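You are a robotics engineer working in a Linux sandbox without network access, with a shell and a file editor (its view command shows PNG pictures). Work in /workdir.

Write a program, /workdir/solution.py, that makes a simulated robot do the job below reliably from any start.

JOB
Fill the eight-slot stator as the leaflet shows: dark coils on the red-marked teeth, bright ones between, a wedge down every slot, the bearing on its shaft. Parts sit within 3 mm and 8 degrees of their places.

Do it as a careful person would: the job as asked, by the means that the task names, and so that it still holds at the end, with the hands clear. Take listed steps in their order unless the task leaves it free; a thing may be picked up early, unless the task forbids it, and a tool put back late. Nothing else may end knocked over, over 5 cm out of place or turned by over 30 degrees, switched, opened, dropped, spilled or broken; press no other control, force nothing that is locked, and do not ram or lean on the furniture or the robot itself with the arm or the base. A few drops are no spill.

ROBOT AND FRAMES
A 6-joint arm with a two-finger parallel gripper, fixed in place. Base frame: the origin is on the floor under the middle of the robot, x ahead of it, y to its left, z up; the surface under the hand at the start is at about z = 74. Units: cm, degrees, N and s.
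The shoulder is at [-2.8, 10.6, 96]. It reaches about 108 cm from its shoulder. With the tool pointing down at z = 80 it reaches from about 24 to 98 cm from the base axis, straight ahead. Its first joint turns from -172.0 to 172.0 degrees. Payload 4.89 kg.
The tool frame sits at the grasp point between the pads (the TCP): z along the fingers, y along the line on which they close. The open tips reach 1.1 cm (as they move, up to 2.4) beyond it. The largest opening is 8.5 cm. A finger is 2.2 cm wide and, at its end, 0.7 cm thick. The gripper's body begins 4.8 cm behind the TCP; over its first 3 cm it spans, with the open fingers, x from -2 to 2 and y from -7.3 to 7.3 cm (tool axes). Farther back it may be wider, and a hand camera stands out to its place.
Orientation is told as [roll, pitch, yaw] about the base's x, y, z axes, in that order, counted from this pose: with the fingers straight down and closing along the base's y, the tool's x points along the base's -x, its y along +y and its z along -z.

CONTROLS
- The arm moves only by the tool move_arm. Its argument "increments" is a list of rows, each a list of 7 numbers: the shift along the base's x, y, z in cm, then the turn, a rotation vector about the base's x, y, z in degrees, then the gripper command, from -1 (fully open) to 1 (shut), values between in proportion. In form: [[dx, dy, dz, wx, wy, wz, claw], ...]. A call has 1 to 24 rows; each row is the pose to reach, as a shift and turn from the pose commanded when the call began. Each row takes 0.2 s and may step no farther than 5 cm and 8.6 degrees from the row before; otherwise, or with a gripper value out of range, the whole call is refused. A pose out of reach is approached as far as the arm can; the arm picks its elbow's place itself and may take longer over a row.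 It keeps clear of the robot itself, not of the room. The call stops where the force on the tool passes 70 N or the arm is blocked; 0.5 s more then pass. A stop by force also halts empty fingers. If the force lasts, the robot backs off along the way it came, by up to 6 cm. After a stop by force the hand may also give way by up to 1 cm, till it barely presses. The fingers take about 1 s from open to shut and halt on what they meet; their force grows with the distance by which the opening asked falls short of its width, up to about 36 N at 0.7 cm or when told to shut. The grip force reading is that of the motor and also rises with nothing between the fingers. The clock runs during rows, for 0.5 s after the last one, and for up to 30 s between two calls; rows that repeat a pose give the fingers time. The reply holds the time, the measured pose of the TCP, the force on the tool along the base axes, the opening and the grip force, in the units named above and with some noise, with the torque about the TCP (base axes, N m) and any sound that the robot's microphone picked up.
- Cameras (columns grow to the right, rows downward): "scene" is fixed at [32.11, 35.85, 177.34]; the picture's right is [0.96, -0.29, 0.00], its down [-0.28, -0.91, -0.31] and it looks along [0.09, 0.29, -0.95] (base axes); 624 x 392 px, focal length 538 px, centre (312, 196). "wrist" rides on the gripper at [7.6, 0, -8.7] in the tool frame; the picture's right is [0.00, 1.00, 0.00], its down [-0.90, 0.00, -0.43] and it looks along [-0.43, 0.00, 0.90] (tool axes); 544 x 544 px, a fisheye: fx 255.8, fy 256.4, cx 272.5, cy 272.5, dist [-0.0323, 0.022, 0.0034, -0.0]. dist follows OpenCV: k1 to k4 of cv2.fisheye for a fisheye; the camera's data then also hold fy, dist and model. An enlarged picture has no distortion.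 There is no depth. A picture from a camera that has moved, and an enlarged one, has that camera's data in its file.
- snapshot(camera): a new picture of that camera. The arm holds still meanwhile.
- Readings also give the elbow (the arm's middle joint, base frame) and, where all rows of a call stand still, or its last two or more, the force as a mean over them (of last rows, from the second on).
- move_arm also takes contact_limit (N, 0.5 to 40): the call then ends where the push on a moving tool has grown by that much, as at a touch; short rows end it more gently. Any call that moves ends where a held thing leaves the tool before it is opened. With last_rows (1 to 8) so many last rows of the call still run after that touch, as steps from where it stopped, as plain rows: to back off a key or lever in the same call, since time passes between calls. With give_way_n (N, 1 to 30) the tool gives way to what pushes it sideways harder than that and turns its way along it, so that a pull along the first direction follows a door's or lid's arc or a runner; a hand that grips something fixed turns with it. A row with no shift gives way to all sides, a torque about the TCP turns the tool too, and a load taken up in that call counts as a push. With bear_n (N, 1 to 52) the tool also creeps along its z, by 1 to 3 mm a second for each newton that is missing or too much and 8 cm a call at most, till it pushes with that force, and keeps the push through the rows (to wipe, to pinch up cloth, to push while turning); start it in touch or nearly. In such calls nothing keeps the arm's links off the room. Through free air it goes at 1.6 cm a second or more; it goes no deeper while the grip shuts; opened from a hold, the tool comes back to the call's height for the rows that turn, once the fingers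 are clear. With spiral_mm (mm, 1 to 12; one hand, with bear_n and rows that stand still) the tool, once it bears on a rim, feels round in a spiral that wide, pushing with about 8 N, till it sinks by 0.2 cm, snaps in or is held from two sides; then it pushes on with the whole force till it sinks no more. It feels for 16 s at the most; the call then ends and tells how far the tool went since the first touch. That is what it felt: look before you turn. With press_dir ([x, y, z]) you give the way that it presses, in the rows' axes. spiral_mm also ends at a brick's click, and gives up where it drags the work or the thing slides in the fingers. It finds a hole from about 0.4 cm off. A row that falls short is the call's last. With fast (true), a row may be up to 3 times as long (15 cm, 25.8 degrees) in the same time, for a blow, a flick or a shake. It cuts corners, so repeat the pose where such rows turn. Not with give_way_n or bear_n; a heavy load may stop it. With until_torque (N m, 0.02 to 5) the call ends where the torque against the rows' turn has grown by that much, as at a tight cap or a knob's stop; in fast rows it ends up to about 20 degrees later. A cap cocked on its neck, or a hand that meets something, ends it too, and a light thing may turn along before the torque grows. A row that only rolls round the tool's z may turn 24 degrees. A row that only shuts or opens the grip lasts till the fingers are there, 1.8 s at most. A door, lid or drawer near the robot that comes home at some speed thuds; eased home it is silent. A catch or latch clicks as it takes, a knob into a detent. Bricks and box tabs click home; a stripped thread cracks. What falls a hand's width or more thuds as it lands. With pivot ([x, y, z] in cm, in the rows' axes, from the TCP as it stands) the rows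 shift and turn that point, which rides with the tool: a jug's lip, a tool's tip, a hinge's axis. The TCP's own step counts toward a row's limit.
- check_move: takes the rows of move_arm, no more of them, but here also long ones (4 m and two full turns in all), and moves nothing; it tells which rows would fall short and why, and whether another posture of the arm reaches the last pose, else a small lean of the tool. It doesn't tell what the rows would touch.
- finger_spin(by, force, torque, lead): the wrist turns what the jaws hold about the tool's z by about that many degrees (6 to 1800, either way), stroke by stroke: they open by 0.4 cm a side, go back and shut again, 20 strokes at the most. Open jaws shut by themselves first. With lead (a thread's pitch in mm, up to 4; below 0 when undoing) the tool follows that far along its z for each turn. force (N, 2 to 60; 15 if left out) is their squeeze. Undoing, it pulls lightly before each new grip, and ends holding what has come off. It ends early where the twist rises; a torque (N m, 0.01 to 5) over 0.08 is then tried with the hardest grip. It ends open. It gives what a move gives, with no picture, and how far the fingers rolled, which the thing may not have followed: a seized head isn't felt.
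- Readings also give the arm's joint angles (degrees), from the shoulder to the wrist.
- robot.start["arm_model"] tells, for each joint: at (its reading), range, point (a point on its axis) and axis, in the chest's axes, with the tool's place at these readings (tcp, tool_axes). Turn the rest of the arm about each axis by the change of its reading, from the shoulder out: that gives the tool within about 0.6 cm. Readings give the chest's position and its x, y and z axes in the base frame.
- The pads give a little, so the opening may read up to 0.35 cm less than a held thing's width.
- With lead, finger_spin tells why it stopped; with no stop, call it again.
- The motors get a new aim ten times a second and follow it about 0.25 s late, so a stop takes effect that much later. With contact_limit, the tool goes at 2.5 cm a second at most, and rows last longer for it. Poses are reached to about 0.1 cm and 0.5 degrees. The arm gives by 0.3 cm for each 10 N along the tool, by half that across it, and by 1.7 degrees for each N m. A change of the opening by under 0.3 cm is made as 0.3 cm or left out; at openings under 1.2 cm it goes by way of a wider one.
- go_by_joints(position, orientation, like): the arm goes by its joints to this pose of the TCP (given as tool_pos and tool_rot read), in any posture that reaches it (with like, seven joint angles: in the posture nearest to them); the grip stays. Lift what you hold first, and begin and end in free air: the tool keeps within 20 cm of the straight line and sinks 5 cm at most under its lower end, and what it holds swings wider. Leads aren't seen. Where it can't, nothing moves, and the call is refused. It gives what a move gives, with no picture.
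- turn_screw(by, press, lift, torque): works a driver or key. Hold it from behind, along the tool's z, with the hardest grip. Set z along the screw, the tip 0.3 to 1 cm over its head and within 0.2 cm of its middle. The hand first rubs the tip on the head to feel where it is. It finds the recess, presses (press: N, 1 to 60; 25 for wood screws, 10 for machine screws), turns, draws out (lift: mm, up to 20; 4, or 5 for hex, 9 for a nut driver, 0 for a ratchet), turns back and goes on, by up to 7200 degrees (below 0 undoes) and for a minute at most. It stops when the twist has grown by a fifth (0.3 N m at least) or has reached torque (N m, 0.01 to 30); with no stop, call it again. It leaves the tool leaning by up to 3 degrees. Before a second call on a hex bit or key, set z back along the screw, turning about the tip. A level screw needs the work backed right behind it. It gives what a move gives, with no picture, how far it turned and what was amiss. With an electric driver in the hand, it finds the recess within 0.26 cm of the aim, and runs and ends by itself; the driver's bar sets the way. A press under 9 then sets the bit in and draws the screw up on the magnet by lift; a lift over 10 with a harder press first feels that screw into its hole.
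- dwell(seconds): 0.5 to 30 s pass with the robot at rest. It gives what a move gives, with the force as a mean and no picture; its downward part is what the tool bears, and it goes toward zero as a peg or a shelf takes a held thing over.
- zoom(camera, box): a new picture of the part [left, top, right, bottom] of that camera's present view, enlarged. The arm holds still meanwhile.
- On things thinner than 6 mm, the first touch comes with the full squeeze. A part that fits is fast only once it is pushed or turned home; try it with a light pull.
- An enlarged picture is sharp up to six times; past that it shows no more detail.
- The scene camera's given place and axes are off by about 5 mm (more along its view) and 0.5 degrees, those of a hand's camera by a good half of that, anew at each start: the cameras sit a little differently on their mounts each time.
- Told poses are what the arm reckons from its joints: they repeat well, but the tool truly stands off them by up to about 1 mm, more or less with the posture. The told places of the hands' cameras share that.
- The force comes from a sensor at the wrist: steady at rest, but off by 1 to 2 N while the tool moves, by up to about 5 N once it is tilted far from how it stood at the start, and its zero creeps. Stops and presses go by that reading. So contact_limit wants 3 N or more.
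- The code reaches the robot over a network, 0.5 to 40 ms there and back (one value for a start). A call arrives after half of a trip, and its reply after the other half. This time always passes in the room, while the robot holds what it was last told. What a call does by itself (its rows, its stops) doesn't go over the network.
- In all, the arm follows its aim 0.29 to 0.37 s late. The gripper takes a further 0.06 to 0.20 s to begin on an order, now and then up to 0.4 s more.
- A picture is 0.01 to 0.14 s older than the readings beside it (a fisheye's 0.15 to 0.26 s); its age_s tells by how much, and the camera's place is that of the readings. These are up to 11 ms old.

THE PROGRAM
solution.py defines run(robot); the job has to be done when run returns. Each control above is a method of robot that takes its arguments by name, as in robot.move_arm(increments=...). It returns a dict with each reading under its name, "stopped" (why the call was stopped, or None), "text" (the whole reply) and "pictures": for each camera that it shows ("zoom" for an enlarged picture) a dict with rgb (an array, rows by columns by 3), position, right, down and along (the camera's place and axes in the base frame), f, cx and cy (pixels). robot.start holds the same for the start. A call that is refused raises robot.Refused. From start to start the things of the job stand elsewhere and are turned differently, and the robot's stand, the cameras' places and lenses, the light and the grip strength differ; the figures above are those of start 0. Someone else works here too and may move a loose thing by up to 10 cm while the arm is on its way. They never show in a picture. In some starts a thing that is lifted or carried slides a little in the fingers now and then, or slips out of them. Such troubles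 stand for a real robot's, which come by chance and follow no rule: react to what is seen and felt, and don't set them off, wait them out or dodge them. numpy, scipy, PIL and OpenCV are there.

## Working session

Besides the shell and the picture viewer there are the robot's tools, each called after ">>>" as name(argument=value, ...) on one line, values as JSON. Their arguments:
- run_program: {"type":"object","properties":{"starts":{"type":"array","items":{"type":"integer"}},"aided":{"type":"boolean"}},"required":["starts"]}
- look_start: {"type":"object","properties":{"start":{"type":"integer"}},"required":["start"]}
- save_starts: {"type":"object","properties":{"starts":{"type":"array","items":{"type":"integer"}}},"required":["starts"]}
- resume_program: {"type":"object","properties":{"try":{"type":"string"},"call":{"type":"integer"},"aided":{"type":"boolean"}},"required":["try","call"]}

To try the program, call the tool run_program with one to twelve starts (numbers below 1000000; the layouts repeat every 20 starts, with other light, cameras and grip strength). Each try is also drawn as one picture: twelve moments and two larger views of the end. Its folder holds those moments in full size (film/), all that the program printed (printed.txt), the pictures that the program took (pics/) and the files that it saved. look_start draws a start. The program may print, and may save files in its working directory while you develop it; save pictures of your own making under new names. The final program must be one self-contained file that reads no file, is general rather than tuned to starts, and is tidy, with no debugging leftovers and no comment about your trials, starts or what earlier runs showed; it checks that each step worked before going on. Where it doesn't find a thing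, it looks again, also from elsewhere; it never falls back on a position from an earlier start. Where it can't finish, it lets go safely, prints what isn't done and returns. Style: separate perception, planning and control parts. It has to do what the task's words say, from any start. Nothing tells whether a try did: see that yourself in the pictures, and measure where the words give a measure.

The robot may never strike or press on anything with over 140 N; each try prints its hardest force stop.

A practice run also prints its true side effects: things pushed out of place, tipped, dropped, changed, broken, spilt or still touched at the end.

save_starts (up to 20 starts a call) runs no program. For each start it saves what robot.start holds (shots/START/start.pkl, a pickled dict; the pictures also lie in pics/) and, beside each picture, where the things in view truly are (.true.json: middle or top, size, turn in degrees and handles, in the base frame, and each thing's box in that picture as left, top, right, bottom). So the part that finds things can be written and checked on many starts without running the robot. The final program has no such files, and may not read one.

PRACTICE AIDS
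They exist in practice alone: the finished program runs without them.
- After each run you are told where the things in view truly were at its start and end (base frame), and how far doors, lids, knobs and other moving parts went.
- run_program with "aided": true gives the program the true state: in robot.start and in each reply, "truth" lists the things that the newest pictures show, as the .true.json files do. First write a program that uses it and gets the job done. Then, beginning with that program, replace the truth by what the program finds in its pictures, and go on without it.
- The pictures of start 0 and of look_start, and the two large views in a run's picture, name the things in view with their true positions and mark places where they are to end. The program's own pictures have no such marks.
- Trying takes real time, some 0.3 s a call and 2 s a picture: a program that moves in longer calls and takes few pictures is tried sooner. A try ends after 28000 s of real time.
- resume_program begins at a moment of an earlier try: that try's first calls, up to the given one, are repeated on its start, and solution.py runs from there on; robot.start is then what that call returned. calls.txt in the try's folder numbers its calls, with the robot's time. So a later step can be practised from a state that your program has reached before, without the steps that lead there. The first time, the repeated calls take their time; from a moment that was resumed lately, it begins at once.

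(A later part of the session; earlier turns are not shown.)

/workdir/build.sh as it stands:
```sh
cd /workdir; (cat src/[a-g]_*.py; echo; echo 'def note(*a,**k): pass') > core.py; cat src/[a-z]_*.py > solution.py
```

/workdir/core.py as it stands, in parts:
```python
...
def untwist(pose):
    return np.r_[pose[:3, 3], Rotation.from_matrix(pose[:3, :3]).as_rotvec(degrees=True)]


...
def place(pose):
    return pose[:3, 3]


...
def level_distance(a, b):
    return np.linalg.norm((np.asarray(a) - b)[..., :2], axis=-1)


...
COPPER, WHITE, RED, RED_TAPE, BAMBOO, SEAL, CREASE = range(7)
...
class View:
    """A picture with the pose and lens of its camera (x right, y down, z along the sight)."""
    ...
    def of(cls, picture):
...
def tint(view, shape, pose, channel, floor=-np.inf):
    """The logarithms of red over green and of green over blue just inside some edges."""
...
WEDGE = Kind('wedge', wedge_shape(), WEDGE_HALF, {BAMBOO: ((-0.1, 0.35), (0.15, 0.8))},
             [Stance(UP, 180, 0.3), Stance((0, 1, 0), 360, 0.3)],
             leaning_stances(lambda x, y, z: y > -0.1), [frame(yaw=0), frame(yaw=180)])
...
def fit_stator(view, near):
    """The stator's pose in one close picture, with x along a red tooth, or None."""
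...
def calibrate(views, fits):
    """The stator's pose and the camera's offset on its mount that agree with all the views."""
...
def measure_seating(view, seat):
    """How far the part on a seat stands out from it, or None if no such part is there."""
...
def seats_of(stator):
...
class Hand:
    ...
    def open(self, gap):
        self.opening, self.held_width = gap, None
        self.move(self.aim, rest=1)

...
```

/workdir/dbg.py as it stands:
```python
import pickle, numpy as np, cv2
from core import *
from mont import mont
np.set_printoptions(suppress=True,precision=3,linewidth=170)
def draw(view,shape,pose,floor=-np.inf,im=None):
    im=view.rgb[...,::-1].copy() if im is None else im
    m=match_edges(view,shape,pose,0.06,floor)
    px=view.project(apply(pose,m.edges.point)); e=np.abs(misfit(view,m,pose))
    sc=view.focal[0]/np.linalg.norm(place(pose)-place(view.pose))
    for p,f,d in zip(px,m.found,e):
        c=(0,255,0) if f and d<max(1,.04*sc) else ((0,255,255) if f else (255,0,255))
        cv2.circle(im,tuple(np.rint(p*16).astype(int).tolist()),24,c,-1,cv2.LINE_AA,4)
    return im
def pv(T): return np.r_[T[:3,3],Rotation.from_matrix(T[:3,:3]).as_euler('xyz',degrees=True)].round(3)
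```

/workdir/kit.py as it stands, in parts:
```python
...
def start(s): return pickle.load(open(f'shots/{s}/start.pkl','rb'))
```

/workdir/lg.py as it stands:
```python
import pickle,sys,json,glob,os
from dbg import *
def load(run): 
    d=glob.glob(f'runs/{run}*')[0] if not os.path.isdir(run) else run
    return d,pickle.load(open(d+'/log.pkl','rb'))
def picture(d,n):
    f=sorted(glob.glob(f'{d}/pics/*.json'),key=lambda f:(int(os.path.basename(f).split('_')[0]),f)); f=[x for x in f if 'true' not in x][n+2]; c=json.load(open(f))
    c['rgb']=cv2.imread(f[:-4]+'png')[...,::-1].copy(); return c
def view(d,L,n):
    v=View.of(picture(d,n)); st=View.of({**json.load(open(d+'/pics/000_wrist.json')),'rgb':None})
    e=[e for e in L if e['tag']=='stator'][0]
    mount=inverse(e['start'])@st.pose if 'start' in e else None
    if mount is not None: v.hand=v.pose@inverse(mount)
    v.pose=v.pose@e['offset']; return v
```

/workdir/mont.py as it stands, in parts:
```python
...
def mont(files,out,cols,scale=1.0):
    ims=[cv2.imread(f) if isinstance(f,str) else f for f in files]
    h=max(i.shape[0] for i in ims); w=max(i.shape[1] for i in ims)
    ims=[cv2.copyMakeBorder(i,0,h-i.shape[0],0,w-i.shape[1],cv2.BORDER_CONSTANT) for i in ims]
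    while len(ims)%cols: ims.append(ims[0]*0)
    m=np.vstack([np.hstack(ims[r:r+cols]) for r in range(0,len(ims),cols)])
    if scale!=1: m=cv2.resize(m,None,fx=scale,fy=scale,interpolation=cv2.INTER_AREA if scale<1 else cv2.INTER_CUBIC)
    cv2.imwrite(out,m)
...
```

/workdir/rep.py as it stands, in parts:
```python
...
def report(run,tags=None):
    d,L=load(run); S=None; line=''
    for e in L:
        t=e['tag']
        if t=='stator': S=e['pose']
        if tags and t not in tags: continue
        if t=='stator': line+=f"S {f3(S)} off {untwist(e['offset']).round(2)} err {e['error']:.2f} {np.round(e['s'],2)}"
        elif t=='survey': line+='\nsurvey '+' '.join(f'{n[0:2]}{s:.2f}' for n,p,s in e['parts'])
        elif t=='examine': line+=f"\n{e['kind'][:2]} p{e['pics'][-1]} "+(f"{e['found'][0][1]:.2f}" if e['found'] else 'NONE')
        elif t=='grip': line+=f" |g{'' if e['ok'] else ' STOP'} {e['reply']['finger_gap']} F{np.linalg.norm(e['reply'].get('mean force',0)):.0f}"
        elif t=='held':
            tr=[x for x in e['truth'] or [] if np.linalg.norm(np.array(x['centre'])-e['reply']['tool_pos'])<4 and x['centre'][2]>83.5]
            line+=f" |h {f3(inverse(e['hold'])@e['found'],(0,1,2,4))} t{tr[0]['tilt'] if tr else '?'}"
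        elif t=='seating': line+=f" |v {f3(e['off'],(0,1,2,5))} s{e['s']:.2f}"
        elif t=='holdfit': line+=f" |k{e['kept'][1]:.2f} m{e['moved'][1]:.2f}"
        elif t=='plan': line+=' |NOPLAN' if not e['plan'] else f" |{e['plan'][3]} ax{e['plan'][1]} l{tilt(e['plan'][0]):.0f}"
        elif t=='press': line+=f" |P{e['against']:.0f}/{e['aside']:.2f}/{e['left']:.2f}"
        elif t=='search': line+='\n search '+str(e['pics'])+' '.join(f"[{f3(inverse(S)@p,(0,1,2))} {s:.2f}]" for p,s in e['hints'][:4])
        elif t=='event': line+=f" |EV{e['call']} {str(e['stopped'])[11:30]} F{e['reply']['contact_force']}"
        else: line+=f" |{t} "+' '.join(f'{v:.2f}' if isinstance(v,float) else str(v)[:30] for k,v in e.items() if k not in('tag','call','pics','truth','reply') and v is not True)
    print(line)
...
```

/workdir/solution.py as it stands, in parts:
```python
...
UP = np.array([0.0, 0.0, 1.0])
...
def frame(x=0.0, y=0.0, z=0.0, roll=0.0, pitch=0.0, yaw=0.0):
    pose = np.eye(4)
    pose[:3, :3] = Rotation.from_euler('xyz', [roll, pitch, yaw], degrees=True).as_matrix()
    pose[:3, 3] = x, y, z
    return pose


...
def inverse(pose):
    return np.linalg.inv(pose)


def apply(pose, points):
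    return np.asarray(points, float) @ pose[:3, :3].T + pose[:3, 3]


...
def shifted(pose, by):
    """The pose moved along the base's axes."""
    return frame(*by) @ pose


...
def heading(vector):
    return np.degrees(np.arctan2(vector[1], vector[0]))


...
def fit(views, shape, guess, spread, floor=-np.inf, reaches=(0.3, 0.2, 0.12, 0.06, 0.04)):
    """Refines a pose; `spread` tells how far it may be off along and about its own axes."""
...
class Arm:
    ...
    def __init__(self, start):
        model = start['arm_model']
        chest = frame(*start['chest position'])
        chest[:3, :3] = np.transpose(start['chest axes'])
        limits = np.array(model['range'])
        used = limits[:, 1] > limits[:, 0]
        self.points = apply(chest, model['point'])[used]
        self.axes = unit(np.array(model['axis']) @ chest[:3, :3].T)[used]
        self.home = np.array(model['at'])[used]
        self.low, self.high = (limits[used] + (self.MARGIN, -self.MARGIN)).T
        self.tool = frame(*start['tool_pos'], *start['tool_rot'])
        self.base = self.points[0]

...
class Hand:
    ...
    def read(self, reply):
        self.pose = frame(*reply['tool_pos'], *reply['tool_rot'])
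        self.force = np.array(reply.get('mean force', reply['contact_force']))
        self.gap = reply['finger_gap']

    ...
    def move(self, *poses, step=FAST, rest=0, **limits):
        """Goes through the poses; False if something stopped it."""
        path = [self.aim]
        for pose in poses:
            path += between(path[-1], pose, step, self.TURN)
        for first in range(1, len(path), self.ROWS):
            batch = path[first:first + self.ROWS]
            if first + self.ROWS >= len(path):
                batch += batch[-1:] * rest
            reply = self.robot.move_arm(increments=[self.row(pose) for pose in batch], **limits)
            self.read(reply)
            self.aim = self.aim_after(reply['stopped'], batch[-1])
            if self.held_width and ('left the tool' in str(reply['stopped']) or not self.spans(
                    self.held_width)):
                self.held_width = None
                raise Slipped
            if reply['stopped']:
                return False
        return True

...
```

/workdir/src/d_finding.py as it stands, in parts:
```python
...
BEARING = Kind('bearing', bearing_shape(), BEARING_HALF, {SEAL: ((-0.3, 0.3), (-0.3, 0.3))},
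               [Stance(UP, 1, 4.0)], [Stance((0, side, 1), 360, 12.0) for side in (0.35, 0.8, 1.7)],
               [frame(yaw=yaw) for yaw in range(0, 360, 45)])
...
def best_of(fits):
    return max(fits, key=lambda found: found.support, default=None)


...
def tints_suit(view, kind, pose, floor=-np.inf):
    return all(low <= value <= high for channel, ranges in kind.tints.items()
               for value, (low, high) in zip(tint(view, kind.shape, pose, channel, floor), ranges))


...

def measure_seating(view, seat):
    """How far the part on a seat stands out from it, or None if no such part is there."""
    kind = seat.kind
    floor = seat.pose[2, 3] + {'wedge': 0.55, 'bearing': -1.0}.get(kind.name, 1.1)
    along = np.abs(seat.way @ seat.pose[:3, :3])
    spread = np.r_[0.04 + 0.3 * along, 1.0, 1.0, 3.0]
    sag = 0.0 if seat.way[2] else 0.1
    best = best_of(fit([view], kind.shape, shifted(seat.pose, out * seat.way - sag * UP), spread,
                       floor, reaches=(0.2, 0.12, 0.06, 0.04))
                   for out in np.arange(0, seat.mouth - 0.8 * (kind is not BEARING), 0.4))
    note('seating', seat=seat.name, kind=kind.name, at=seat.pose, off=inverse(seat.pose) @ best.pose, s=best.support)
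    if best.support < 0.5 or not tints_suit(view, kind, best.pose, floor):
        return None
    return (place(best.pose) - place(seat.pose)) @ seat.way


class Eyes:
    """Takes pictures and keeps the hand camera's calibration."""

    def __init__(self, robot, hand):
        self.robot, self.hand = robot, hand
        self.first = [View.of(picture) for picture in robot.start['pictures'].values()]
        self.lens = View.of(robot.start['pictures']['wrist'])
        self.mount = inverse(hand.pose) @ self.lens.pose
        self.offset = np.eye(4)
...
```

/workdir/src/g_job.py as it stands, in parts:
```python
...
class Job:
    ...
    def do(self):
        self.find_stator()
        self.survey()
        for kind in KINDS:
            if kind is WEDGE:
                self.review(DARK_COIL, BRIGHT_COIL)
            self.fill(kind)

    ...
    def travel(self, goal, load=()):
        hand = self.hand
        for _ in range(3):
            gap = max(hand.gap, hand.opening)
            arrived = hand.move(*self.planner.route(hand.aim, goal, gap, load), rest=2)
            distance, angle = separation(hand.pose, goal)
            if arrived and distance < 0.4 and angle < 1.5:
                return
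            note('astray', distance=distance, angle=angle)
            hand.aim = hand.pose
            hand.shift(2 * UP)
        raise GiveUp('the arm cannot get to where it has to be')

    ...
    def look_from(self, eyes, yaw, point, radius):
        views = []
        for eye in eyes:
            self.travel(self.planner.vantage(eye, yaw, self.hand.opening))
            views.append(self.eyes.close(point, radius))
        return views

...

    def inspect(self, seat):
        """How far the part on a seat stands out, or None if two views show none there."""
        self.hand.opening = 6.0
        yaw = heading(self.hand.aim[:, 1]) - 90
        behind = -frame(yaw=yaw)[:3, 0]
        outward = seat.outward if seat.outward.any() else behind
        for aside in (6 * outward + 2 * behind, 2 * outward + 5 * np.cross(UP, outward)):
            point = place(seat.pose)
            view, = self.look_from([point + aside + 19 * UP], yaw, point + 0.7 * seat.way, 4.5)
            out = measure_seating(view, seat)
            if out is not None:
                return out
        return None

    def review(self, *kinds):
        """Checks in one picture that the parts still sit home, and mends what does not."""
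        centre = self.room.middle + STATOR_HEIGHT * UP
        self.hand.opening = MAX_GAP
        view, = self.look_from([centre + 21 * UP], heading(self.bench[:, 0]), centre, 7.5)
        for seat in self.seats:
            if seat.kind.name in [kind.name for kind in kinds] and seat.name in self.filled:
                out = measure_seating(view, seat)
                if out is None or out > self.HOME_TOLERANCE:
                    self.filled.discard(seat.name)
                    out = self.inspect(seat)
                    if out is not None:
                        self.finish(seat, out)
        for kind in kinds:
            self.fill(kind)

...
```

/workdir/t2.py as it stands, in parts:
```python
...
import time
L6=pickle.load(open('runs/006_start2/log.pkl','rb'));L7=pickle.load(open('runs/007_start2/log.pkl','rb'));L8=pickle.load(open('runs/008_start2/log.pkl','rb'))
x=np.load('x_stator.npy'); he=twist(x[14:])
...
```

View /workdir/runs/015_start0/film.png

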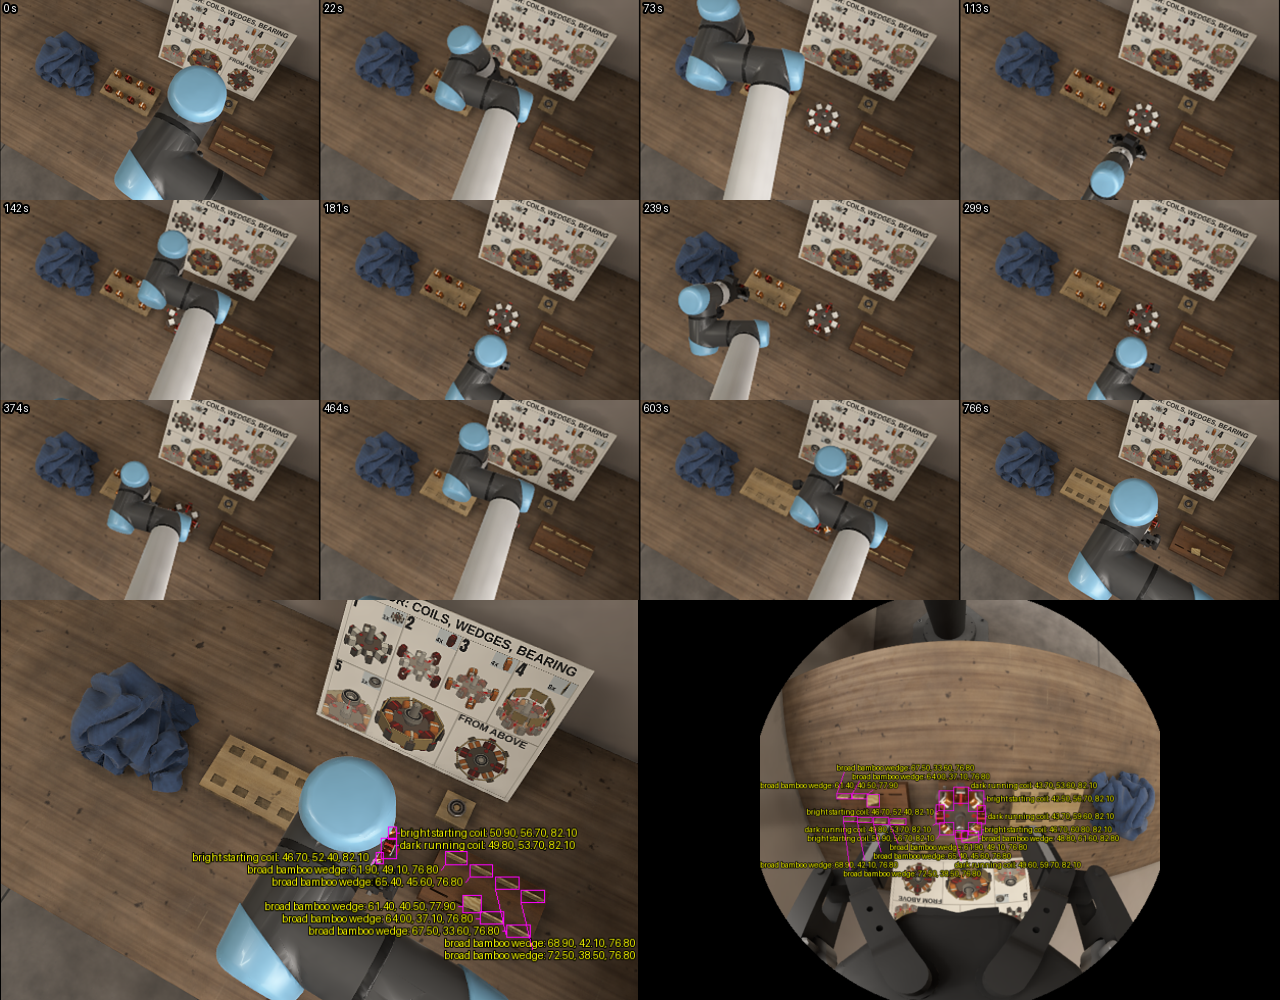

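```bash
cd /workdir; cat mont.py; python3 - <<'E'
import glob,os,cv2,numpy as np
def sheet(run,n,out,size=256,cols=6):
    f=sorted(glob.glob(f'runs/{run}/pics/*.png'),key=lambda f:int(os.path.basename(f).split('_')[0]))[-n:]
    ims=[]
    for x in f:
        im=cv2.resize(cv2.imread(x),(size,size),interpolation=cv2.INTER_AREA); cv2.putText(im,os.path.basename(x)[:3],(3,16),0,0.55,(0,255,0),2); ims.append(im)
    while len(ims)%cols: ims.append(ims[0]*0)
    cv2.imwrite(out,np.vstack([np.hstack(ims[i:i+cols]) for i in range(0,len(ims),cols)]))
sheet('015_start0',18,'pics/a.png'); sheet('015_start13',12,'pics/b.png')
E
```

```text
import sys,cv2,numpy as np
def mont(files,out,cols,scale=1.0):
    ims=[cv2.imread(f) if isinstance(f,str) else f for f in files]
    h=max(i.shape[0] for i in ims); w=max(i.shape[1] for i in ims)
    ims=[cv2.copyMakeBorder(i,0,h-i.shape[0],0,w-i.shape[1],cv2.BORDER_CONSTANT) for i in ims]
    while len(ims)%cols: ims.append(ims[0]*0)
    m=np.vstack([np.hstack(ims[r:r+cols]) for r in range(0,len(ims),cols)])
    if scale!=1: m=cv2.resize(m,None,fx=scale,fy=scale,interpolation=cv2.INTER_AREA if scale<1 else cv2.INTER_CUBIC)
    cv2.imwrite(out,m)
if __name__=='__main__':
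    mont(sys.argv[4:],sys.argv[1],int(sys.argv[2]),float(sys.argv[3]))
```

View /workdir/pics/a.png

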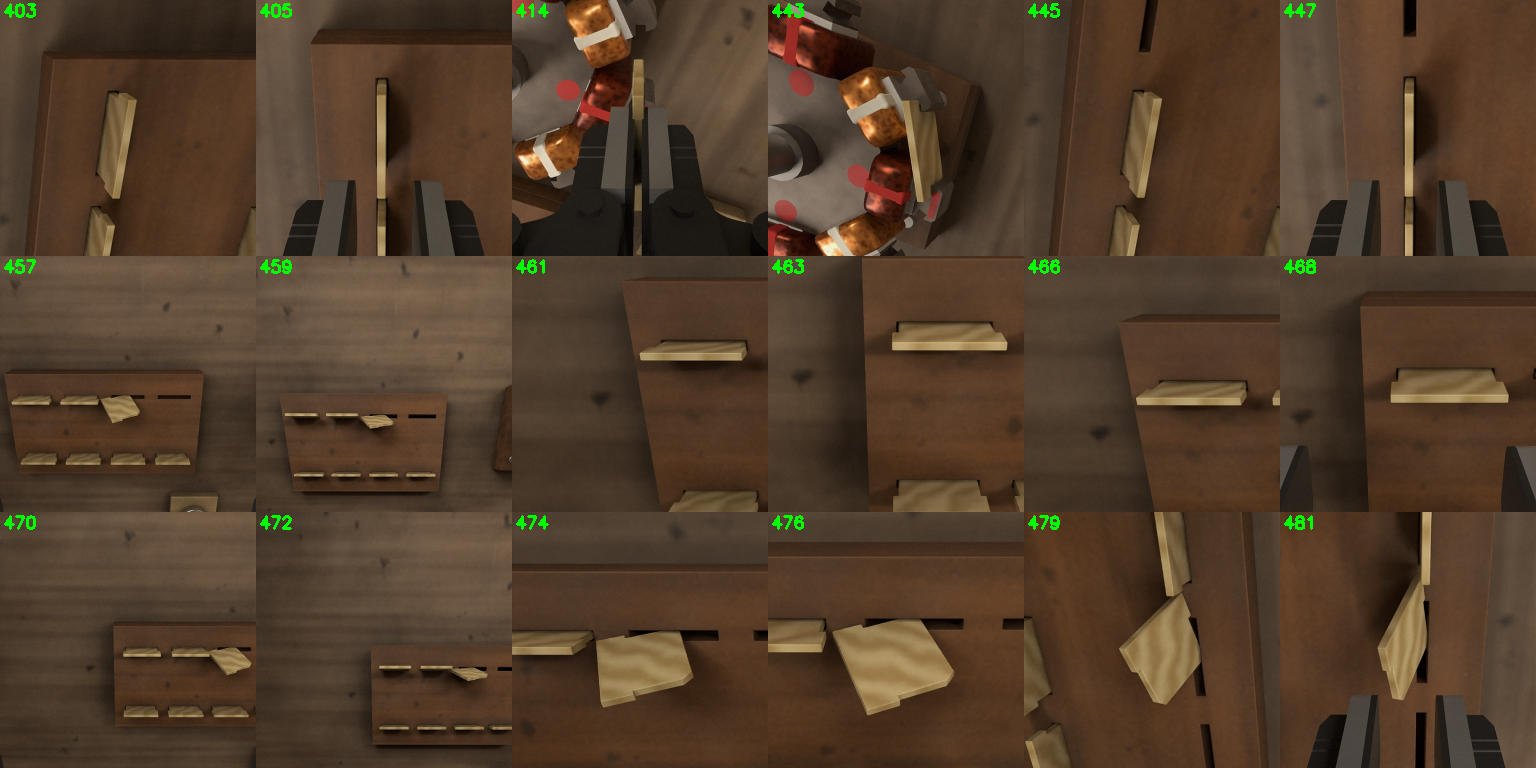

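View /workdir/pics/b.png

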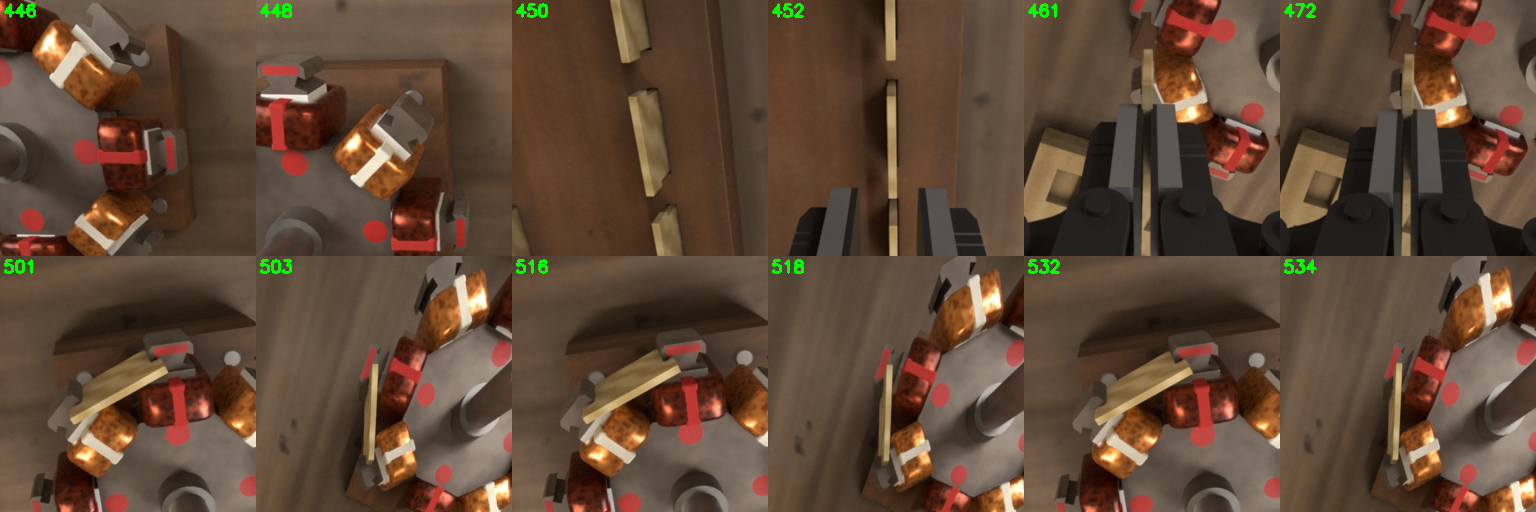

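```bash
cd /workdir; cat >> lg.py <<'E'
def pic_file(d,num):
    f=[x for x in glob.glob(f'{d}/pics/{num:03d}_*.json') if 'true' not in x][0]; c=json.load(open(f))
    c['rgb']=cv2.imread(f[:-4]+'png')[...,::-1].copy(); return c
def recal(run,s):
    from kit import kit
    d='runs/'+run; S,K,yaw=kit(s); vs=[View.of(picture(d,n)) for n in range(6)]
    fs=[fit_stator(v,S) for v in vs]; st,off,err=calibrate(vs,fs)
    def V(num):
        v=View.of(pic_file(d,num)); v.pose=v.pose@off; return v
    return st,off,V
E
cat > t9.py <<'E'
from lg import *
import core
st,off,V=recal('015_start13',13); print(pv(st),untwist(off))
seats=seats_of(st); seat=[s for s in seats if s.name=='slot 1'][0]
seat=min([s for s in seats if s.kind is WEDGE],key=lambda s:level_distance(place(s.pose),np.array([41.7,75.8,0])))
rec={}
core.note=lambda tag,**k: rec.update(k)
ims=[]
for n in (501,503):
    v=V(n); print(n,measure_seating(v,seat),pv(rec['off']),rec['s'],tint(v,WEDGE.shape,seat.pose@rec['off'],BAMBOO,seat.pose[2,3]+.55), place(v.pose)-place(seat.pose))
    ims.append(draw(v,WEDGE.shape,seat.pose,seat.pose[2,3]+.55)); ims.append(draw(v,WEDGE.shape,seat.pose@rec['off'],seat.pose[2,3]+.55))
mont(ims,'pics/a.png',2,0.9)
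E
python3 t9.py
```

```text
[39.502 70.735 83.255  0.     0.    43.914] [ 0.171  0.175  0.084  0.198 -0.888  0.589]
501 None [ 0.005 -0.013 -0.225  0.224  0.074 -0.178] 0.4385977885435441 [0.16  0.363] [ 4.16   4.426 19.074]
503 0.611379378090362 [ 0.09   0.004  0.611 -0.578  1.238  0.07 ] 0.6489545195974815 [0.147 0.337] [-4.151  3.879 19.063]
```

View /workdir/pics/a.png

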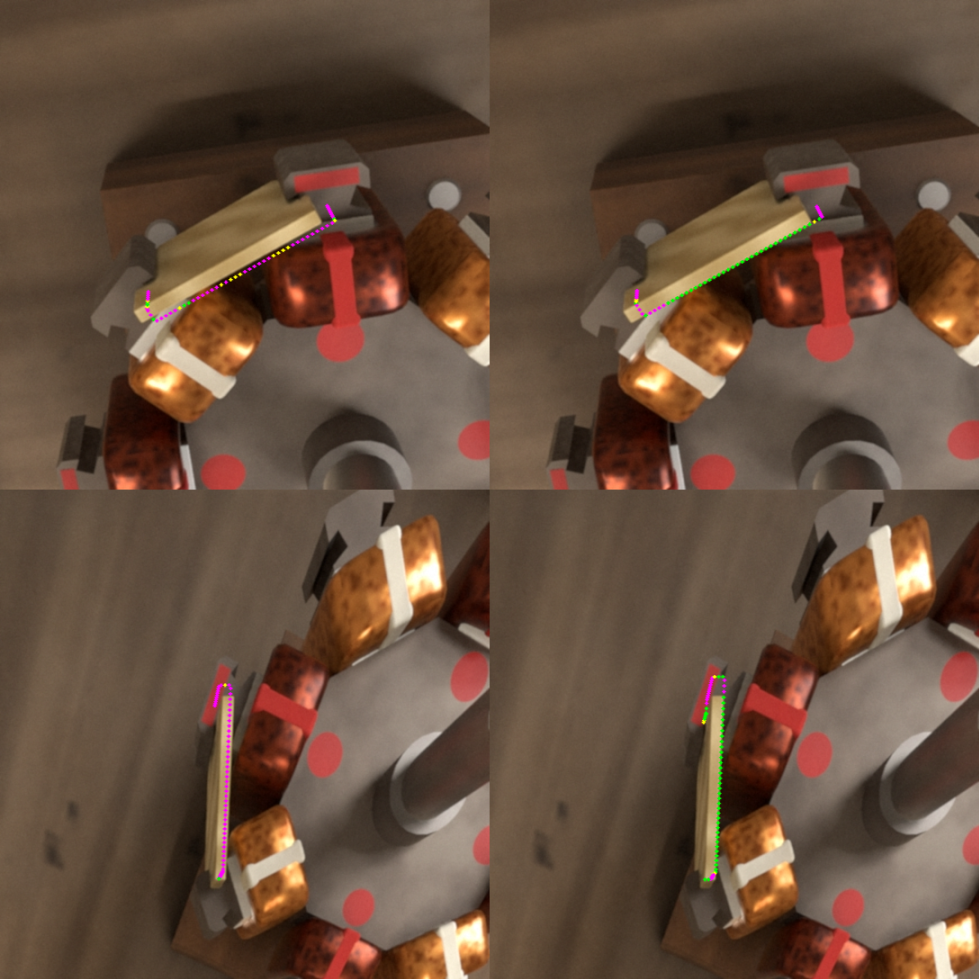

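```bash
cd /workdir; python3 - <<'E'
p='src/d_finding.py'; s=open(p).read()
a=s.index('def measure_seating'); b=s.index('class Eyes')
s=s[:a]+'''def measure_seating(views, seat):
    """How far the part on a seat stands out from it, or None if no such part is there."""
    kind = seat.kind
    if kind is WEDGE:
        floor, spread, farthest, sag = 0.55, (0.25, 0.1, 0.3, 2.0, 2.0, 2.0), 2.2, 0.0
    elif kind is BEARING:
        floor, spread, farthest, sag = -1.0, (0.06, 0.06, 0.3, 1.0, 1.0, 3.0), 4.1, 0.0
    else:
        floor, spread, farthest, sag = 1.1, (0.3, 0.05, 0.05, 1.5, 1.5, 3.0), 2.1, 0.1
    floor += seat.pose[2, 3]
    best = best_of(fit(views, kind.shape, shifted(seat.pose, out * seat.way - sag * UP), spread, floor)
                   for out in np.arange(0, farthest, 0.4))
    note('seating', seat=seat.name, kind=kind.name, at=seat.pose, off=inverse(seat.pose) @ best.pose, s=best.support)
    if best.support < 0.5 or not tints_suit(views[0], kind, best.pose, floor):
        return None
    return (place(best.pose) - place(seat.pose)) @ seat.way


'''+s[b:]
open(p,'w').write(s)
p='src/g_job.py'; s=open(p).read()
a=s.index('    def inspect'); b=s.index('    def review')
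s=s[:a]+'''    def inspect(self, seat):
        """How far the part on a seat stands out, or None if two pairs of views show none there."""
        self.hand.opening = 6.0
        yaw = heading(self.hand.aim[:, 1]) - 90
        outward = seat.outward if seat.outward.any() else -frame(yaw=yaw)[:3, 0]
        over = frame(*place(seat.pose), yaw=heading(outward))
        for side in (2, -4):
            eyes = apply(over, [(0, -side, 19), (7, side, 19)])
            views = self.look_from(eyes, yaw, place(seat.pose) + 0.7 * seat.way, 4.5)
            out = measure_seating(views, seat)
            if out is not None:
                return out
        return None

'''+s[b:]
s=s.replace("""        view, = self.look_from([centre + 21 * UP], heading(self.bench[:, 0]), centre, 7.5)""","""        views = self.look_from([centre + 21 * UP], heading(self.bench[:, 0]), centre, 7.5)""").replace("out = measure_seating(view, seat)","out = measure_seating(views, seat)")
s=s.replace("note('astray', distance=distance, angle=angle)","note('astray', distance=distance, angle=angle, goal=goal)")
open(p,'w').write(s)
E
cat > src/z_dev.py <<'E'


# ---------------- development footer ----------------
import pickle, time, traceback, json, glob, os
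LOG = []; TAPE = []
STATE = {'calls': 0, 'reply': None, 'truth': None, 'pics': [], 'n': 0}
def pv(T): return np.r_[T[:3,3],Rotation.from_matrix(T[:3,:3]).as_euler('xyz',degrees=True)].round(2).tolist()
def plain(v):
    if isinstance(v,(tuple,list)): return [plain(x) for x in v]
    return v
def note(tag, **kw):
    kw = {k: plain(v) for k, v in kw.items()}
    r = STATE['reply'] or {}
    LOG.append(dict(tag=tag, call=STATE['calls'], pics=STATE['pics'], truth=STATE['truth'], reply={k:v for k,v in r.items() if k not in ('pictures','truth','text')}, **kw))
    STATE['pics'] = []
def packed(r):
    r = dict(r)
    if r.get('pictures'): r['pictures'] = {k: {**p, 'rgb': cv2.imencode('.png', np.ascontiguousarray(p['rgb']))[1]} for k, p in r['pictures'].items()}
    return r
def unpacked(r):
    r = dict(r)
    if r.get('pictures'): r['pictures'] = {k: {**p, 'rgb': cv2.imdecode(p['rgb'], 1)} for k, p in r['pictures'].items()}
    return r
class Spy:
    def __init__(s, robot, tape=None, upto=0):
        s._r = robot; s.tape = tape; s.upto = upto; s.Refused = robot.Refused; s.warned = False
        s.start = unpacked(tape[0][2]) if tape else robot.start
        STATE['truth'] = s.start.get('truth'); TAPE.append(('start', None, packed(s.start)))
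    def __getattr__(s, name):
        def g(**kw):
            k = STATE['calls'] + 1
            if k <= s.upto:
                n, a, r = s.tape[k]; r = unpacked(r)
                same = n == name and a.keys() == kw.keys() and all(np.shape(a[x]) == np.shape(kw[x]) and (a[x] == kw[x] if isinstance(a[x], str) else np.allclose(a[x], kw[x], atol=0.05)) for x in a)
                if not same and not s.warned: s.warned = True; print('tape differs at call', k, name, n)
            else:
                r = getattr(s._r, name)(**kw)
            STATE['calls'] = k; TAPE.append((name, kw, packed(r)))
            if r.get('truth') is not None: STATE['truth'] = r['truth']
            if r.get('pictures'): STATE['pics'].append(k)
            if 'tool_pos' in r:
                STATE['reply'] = r
                if r['stopped'] or r.get('sound'): note('event', stopped=r['stopped'], text=r['text'])
            return r
        return g
_run = run
def run(robot):
    t = time.time(); tape, upto = None, 0
    if os.path.exists('/workdir/resume.json') and robot.start['time_s'] > 0:
        c = json.load(open('/workdir/resume.json')); tape, upto = pickle.load(open(f"/workdir/runs/{c['try']}/tape.pkl", 'rb')), c['call']
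    if os.path.exists('/workdir/hook.py'): exec(open('/workdir/hook.py').read(), globals())
    try: _run(Spy(robot, tape, upto))
    except Exception: print(traceback.format_exc()[-900:])
    note('end')
    pickle.dump(LOG, open('log.pkl', 'wb')); pickle.dump(TAPE, open('tape.pkl', 'wb'))
    print('real', round(time.time() - t), 'calls', STATE['calls'], 'events', [(e['call'], e['tag'], str(e.get('stopped'))[11:30]) for e in LOG if e['tag'] in ('event','gone','lost','astray')][:10])
E
cat > lg.py <<'E'
import pickle,sys,json,glob,os
from dbg import *
def folder(run): return run if os.path.isdir(run) else 'runs/'+run
def load(run): 
    d=folder(run); return d,pickle.load(open(d+'/log.pkl','rb'))
_t={}
def tape(d):
    d=folder(d)
    if d not in _t: _t[d]=pickle.load(open(d+'/tape.pkl','rb'))
    return _t[d]
def picture(d,n):
    p=list(tape(d)[n][2]['pictures'].values())[-1]; return {**p,'rgb':cv2.imdecode(p['rgb'],1)}
def view(d,L,n):
    v=View.of(picture(d,n)); s=tape(d)[0][2]; st=View.of(s['pictures']['wrist'])
    mount=inverse(frame(*s['tool_pos'],*s['tool_rot']))@st.pose
    v.hand=v.pose@inverse(mount); v.pose=v.pose@[e for e in L if e['tag']=='stator'][-1]['offset']; return v
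def sheet(run,first,last,out='pics/a.png',size=256,cols=6):
    ims=[]
    for n,(name,a,r) in enumerate(tape(run)):
        if first<=n<=last and r.get('pictures'):
            im=cv2.resize(picture(run,n)['rgb'][...,::-1],(size,size),interpolation=cv2.INTER_AREA); cv2.putText(im,str(n),(3,16),0,0.55,(0,255,0),2); ims.append(im)
    mont(ims,out,min(cols,len(ims)))
def calls(run,first,last):
    for n,(name,a,r) in enumerate(tape(run)):
        if first<=n<=last:
            if 'tool_pos' in r and name=='move_arm': print(n,len(a['increments']),np.round(a['increments'][-1],2).tolist(),'->',r['tool_pos'],r['tool_rot'],'F',r.get('mean force',r['contact_force']),'g',r['finger_gap'],(r['stopped'] or '')[:60],r.get('sound') or '')
            else: print(n,name)
E
cat > replay.py <<'E'
"""offline replay: from replay import *; job,err=replay(run,upto) -> ns holds the program's globals"""
import pickle,sys,traceback
class End(BaseException): pass
class Dead:
    class Refused(Exception): pass
    def __getattr__(s,n):
        def f(**k): raise End(n,k)
        return f
ns={'__name__':'sol'}
exec(open('solution.py').read(),ns)
def replay(run,upto=None,hook=None):
    tape=pickle.load(open(f'runs/{run}/tape.pkl','rb'))
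    if hook: exec(open(hook).read(),ns)
    job=ns['Job'](ns['Spy'](Dead(),tape,upto or len(tape)-1))
    try: job.do()
    except (End,Exception) as e: return job,e
    return job,None
E
sed -i "s/p{e\['pics'\]\[-1\]}/c{e['call']}/" rep.py; sh build.sh; python3 -c "import core"
```

```text
(no output)
```

>>> run_program(starts=[0,13,7], aided=true)

```text
start 0: the program ran to its end; ended at 1220 s after 814 calls; force stops 0; side effects: none; picture: runs/016_start0/film.png
truly, at the start (base frame, cm): dark running coil middle [23.7, 77.4, 77.4], turned 45.0 degrees; broad bamboo wedge middle [56.9, 44.2, 76.8], turned 45.0 degrees; bright starting coil middle [28.6, 82.4, 77.4], turned 45.0 degrees; broad bamboo wedge middle [60.5, 40.7, 76.8], turned 45.0 degrees; dark running coil middle [32.2, 78.8, 77.4], turned 45.0 degrees; broad bamboo wedge middle [64.0, 37.1, 76.8], turned 45.0 degrees; bright starting coil middle [27.2, 73.9, 77.4], turned 45.0 degrees; broad bamboo wedge middle [67.5, 33.6, 76.8], turned 45.0 degrees; dark running coil middle [30.8, 70.4, 77.4], turned 45.0 degrees; broad bamboo wedge middle [61.9, 49.1, 76.8], turned 45.0 degrees; bright starting coil middle [35.7, 75.3, 77.4], turned 45.0 degrees; broad bamboo wedge middle [65.4, 45.6, 76.8], turned 45.0 degrees; dark running coil middle [39.2, 71.8, 77.4], turned 45.0 degrees; broad bamboo wedge middle [68.9, 42.1, 76.8], turned 45.0 degrees; bright starting coil middle [34.3, 66.8, 77.4], turned 45.0 degrees; broad bamboo wedge middle [72.5, 38.5, 76.8], turned 45.0 degrees
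truly, at the end (base frame, cm): dark running coil middle [43.7, 59.6, 82.1], turned 134.0 degrees; broad bamboo wedge middle [51.7, 58.7, 82.8], turned 22.0 degrees; bright starting coil middle [46.7, 52.4, 82.1], turned 90.0 degrees; broad bamboo wedge middle [48.8, 61.6, 82.8], turned 67.0 degrees; dark running coil middle [49.7, 53.5, 82.1], turned 138.0 degrees; broad bamboo wedge middle [51.7, 54.5, 82.8], turned -24.0 degrees; bright starting coil middle [46.8, 60.8, 82.1], turned 90.0 degrees; broad bamboo wedge middle [48.7, 51.5, 82.8], turned 113.0 degrees; dark running coil middle [49.7, 59.5, 82.1], turned 45.0 degrees; broad bamboo wedge middle [44.6, 61.6, 82.8], turned 111.0 degrees; bright starting coil middle [42.5, 56.6, 82.1], turned 0.0 degrees; broad bamboo wedge middle [41.7, 54.5, 82.8], turned 22.0 degrees; dark running coil middle [43.6, 53.6, 82.1], turned 40.0 degrees; broad bamboo wedge middle [44.6, 51.6, 82.8], turned 67.0 degrees; bright starting coil middle [50.9, 56.5, 82.1], turned 0.0 degrees; broad bamboo wedge middle [41.7, 58.7, 82.8], turned 157.0 degrees
The stator is filled.
real 1281 calls 814 events [(40, 'event', 'row 16: the force o'), (95, 'event', 'row 17: the force o'), (150, 'event', 'row 16: the force o'), (204, 'event', 'row 16: the force o'), (535, 'event', 'row 3: the held thi'), (535, 'lost', ''), (549, 'gone', '')]

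start 13: the program ran to its end; ended at 2281 s after 1300 calls; force stops 0; side effects: none; picture: runs/016_start13/film.png
truly, at the start (base frame, cm): dark running coil middle [16.6, 91.6, 77.4], turned 45.0 degrees; broad bamboo wedge middle [49.9, 58.3, 76.8], turned 45.0 degrees; bright starting coil middle [21.6, 96.5, 77.4], turned 45.0 degrees; broad bamboo wedge middle [53.4, 54.8, 76.8], turned 45.0 degrees; dark running coil middle [25.1, 93.0, 77.4], turned 45.0 degrees; broad bamboo wedge middle [56.9, 51.3, 76.8], turned 45.0 degrees; bright starting coil middle [20.2, 88.0, 77.4], turned 45.0 degrees; broad bamboo wedge middle [60.5, 47.7, 76.8], turned 45.0 degrees; dark running coil middle [23.7, 84.5, 77.4], turned 45.0 degrees; broad bamboo wedge middle [54.8, 63.3, 76.8], turned 45.0 degrees; bright starting coil middle [28.6, 89.4, 77.4], turned 45.0 degrees; broad bamboo wedge middle [58.3, 59.7, 76.8], turned 45.0 degrees; dark running coil middle [32.2, 85.9, 77.4], turned 45.0 degrees; broad bamboo wedge middle [61.9, 56.2, 76.8], turned 45.0 degrees; bright starting coil middle [27.2, 81.0, 77.4], turned 45.0 degrees; broad bamboo wedge middle [65.4, 52.7, 76.8], turned 45.0 degrees
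truly, at the end (base frame, cm): dark running coil middle [36.5, 67.9, 82.1], turned 39.0 degrees; broad bamboo wedge middle [41.9, 75.6, 82.8], turned 64.0 degrees; bright starting coil middle [39.4, 66.5, 82.1], turned 88.0 degrees; broad bamboo wedge middle [41.3, 65.2, 84.0], turned 111.0 degrees; dark running coil middle [36.9, 73.9, 82.1], turned 132.0 degrees; broad bamboo wedge middle [37.3, 65.8, 82.8], turned 64.0 degrees; bright starting coil middle [39.8, 74.9, 82.1], turned 87.0 degrees; broad bamboo wedge middle [34.7, 73.0, 82.8], turned 155.0 degrees; dark running coil middle [42.5, 67.6, 82.1], turned 135.0 degrees; broad bamboo wedge middle [34.5, 68.9, 82.8], turned 20.0 degrees; bright starting coil middle [35.4, 70.9, 82.1], turned -3.0 degrees; broad bamboo wedge middle [44.5, 68.4, 82.8], turned -26.0 degrees; dark running coil middle [42.8, 73.5, 82.1], turned 41.0 degrees; broad bamboo wedge middle [44.7, 72.5, 82.8], turned 20.0 degrees; bright starting coil middle [43.8, 70.5, 82.1], turned -3.0 degrees; broad bamboo wedge middle [37.8, 75.9, 82.8], turned 110.0 degrees
Stopped: a wedge would not go to its place
Not done: bearing on the shaft, wedge on slot 6
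real 2760 calls 1300 events [(41, 'event', 'row 17: the force o'), (138, 'event', 'row 17: the force o'), (220, 'event', 'row 17: the force o'), (497, 'event', 'row 17: the force o'), (510, 'event', 'row 5: the held thi'), (510, 'lost', ''), (646, 'event', 'row 20: the force o'), (736, 'event', 'row 14: the force o'), (1190, 'event', 'row 7: the force on')]

start 7: the program ran to its end; ended at 655 s after 422 calls; force stops 0; side effects: none; picture: runs/016_start7/film.png
truly, at the start (base frame, cm): dark running coil middle [16.6, 84.5, 77.4], turned 45.0 degrees; broad bamboo wedge middle [49.9, 51.3, 76.8], turned 45.0 degrees; bright starting coil middle [21.6, 89.4, 77.4], turned 45.0 degrees; broad bamboo wedge middle [53.4, 47.7, 76.8], turned 45.0 degrees; dark running coil middle [25.1, 85.9, 77.4], turned 45.0 degrees; broad bamboo wedge middle [56.9, 44.2, 76.8], turned 45.0 degrees; bright starting coil middle [20.2, 81.0, 77.4], turned 45.0 degrees; broad bamboo wedge middle [60.5, 40.7, 76.8], turned 45.0 degrees; dark running coil middle [23.7, 77.4, 77.4], turned 45.0 degrees; broad bamboo wedge middle [54.8, 56.2, 76.8], turned 45.0 degrees; bright starting coil middle [28.6, 82.4, 77.4], turned 45.0 degrees; broad bamboo wedge middle [58.3, 52.7, 76.8], turned 45.0 degrees; dark running coil middle [32.2, 78.8, 77.4], turned 45.0 degrees; broad bamboo wedge middle [61.9, 49.1, 76.8], turned 45.0 degrees; bright starting coil middle [27.2, 73.9, 77.4], turned 45.0 degrees; broad bamboo wedge middle [65.4, 45.6, 76.8], turned 45.0 degrees
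truly, at the end (base frame, cm): dark running coil middle [16.7, 84.4, 77.4], turned 45.0 degrees; broad bamboo wedge middle [49.9, 51.3, 76.8], turned 45.0 degrees; bright starting coil middle [21.6, 89.4, 77.4], turned 45.0 degrees; broad bamboo wedge middle [53.4, 47.7, 76.8], turned 45.0 degrees; dark running coil middle [43.7, 67.7, 82.1], turned 45.0 degrees; broad bamboo wedge middle [56.9, 44.2, 76.8], turned 45.0 degrees; bright starting coil middle [20.2, 81.0, 77.4], turned 45.0 degrees; broad bamboo wedge middle [60.5, 40.7, 76.8], turned 45.0 degrees; dark running coil middle [42.6, 66.5, 82.1], turned 45.0 degrees; broad bamboo wedge middle [54.8, 56.2, 76.8], turned 45.0 degrees; bright starting coil middle [28.6, 82.4, 77.4], turned 45.0 degrees; broad bamboo wedge middle [58.3, 52.7, 76.8], turned 45.0 degrees; dark running coil middle [36.6, 60.6, 82.1], turned 45.0 degrees; broad bamboo wedge middle [61.9, 49.1, 76.8], turned 45.0 degrees; bright starting coil middle [27.2, 73.9, 77.4], turned 45.0 degrees; broad bamboo wedge middle [65.4, 45.6, 76.8], turned 45.0 degrees
Stopped: the dark coil on tooth 1 does not go home
Not done: dark coil on tooth 1, wedge on slot 1, wedge on slot 8, bright coil on tooth 2, bright coil on tooth 8, bearing on the shaft, wedge on slot 2, wedge on slot 7, wedge on slot 4, wedge on slot 5, dark coil on tooth 3, dark coil on tooth 7, bright coil on tooth 4, bright coil on tooth 6, wedge on slot 3, wedge on slot 6
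real 735 calls 422 events [(242, 'event', 'row 20: the force o'), (258, 'event', 'row 16: the force o'), (361, 'event', 'row 19: the force o')]
```

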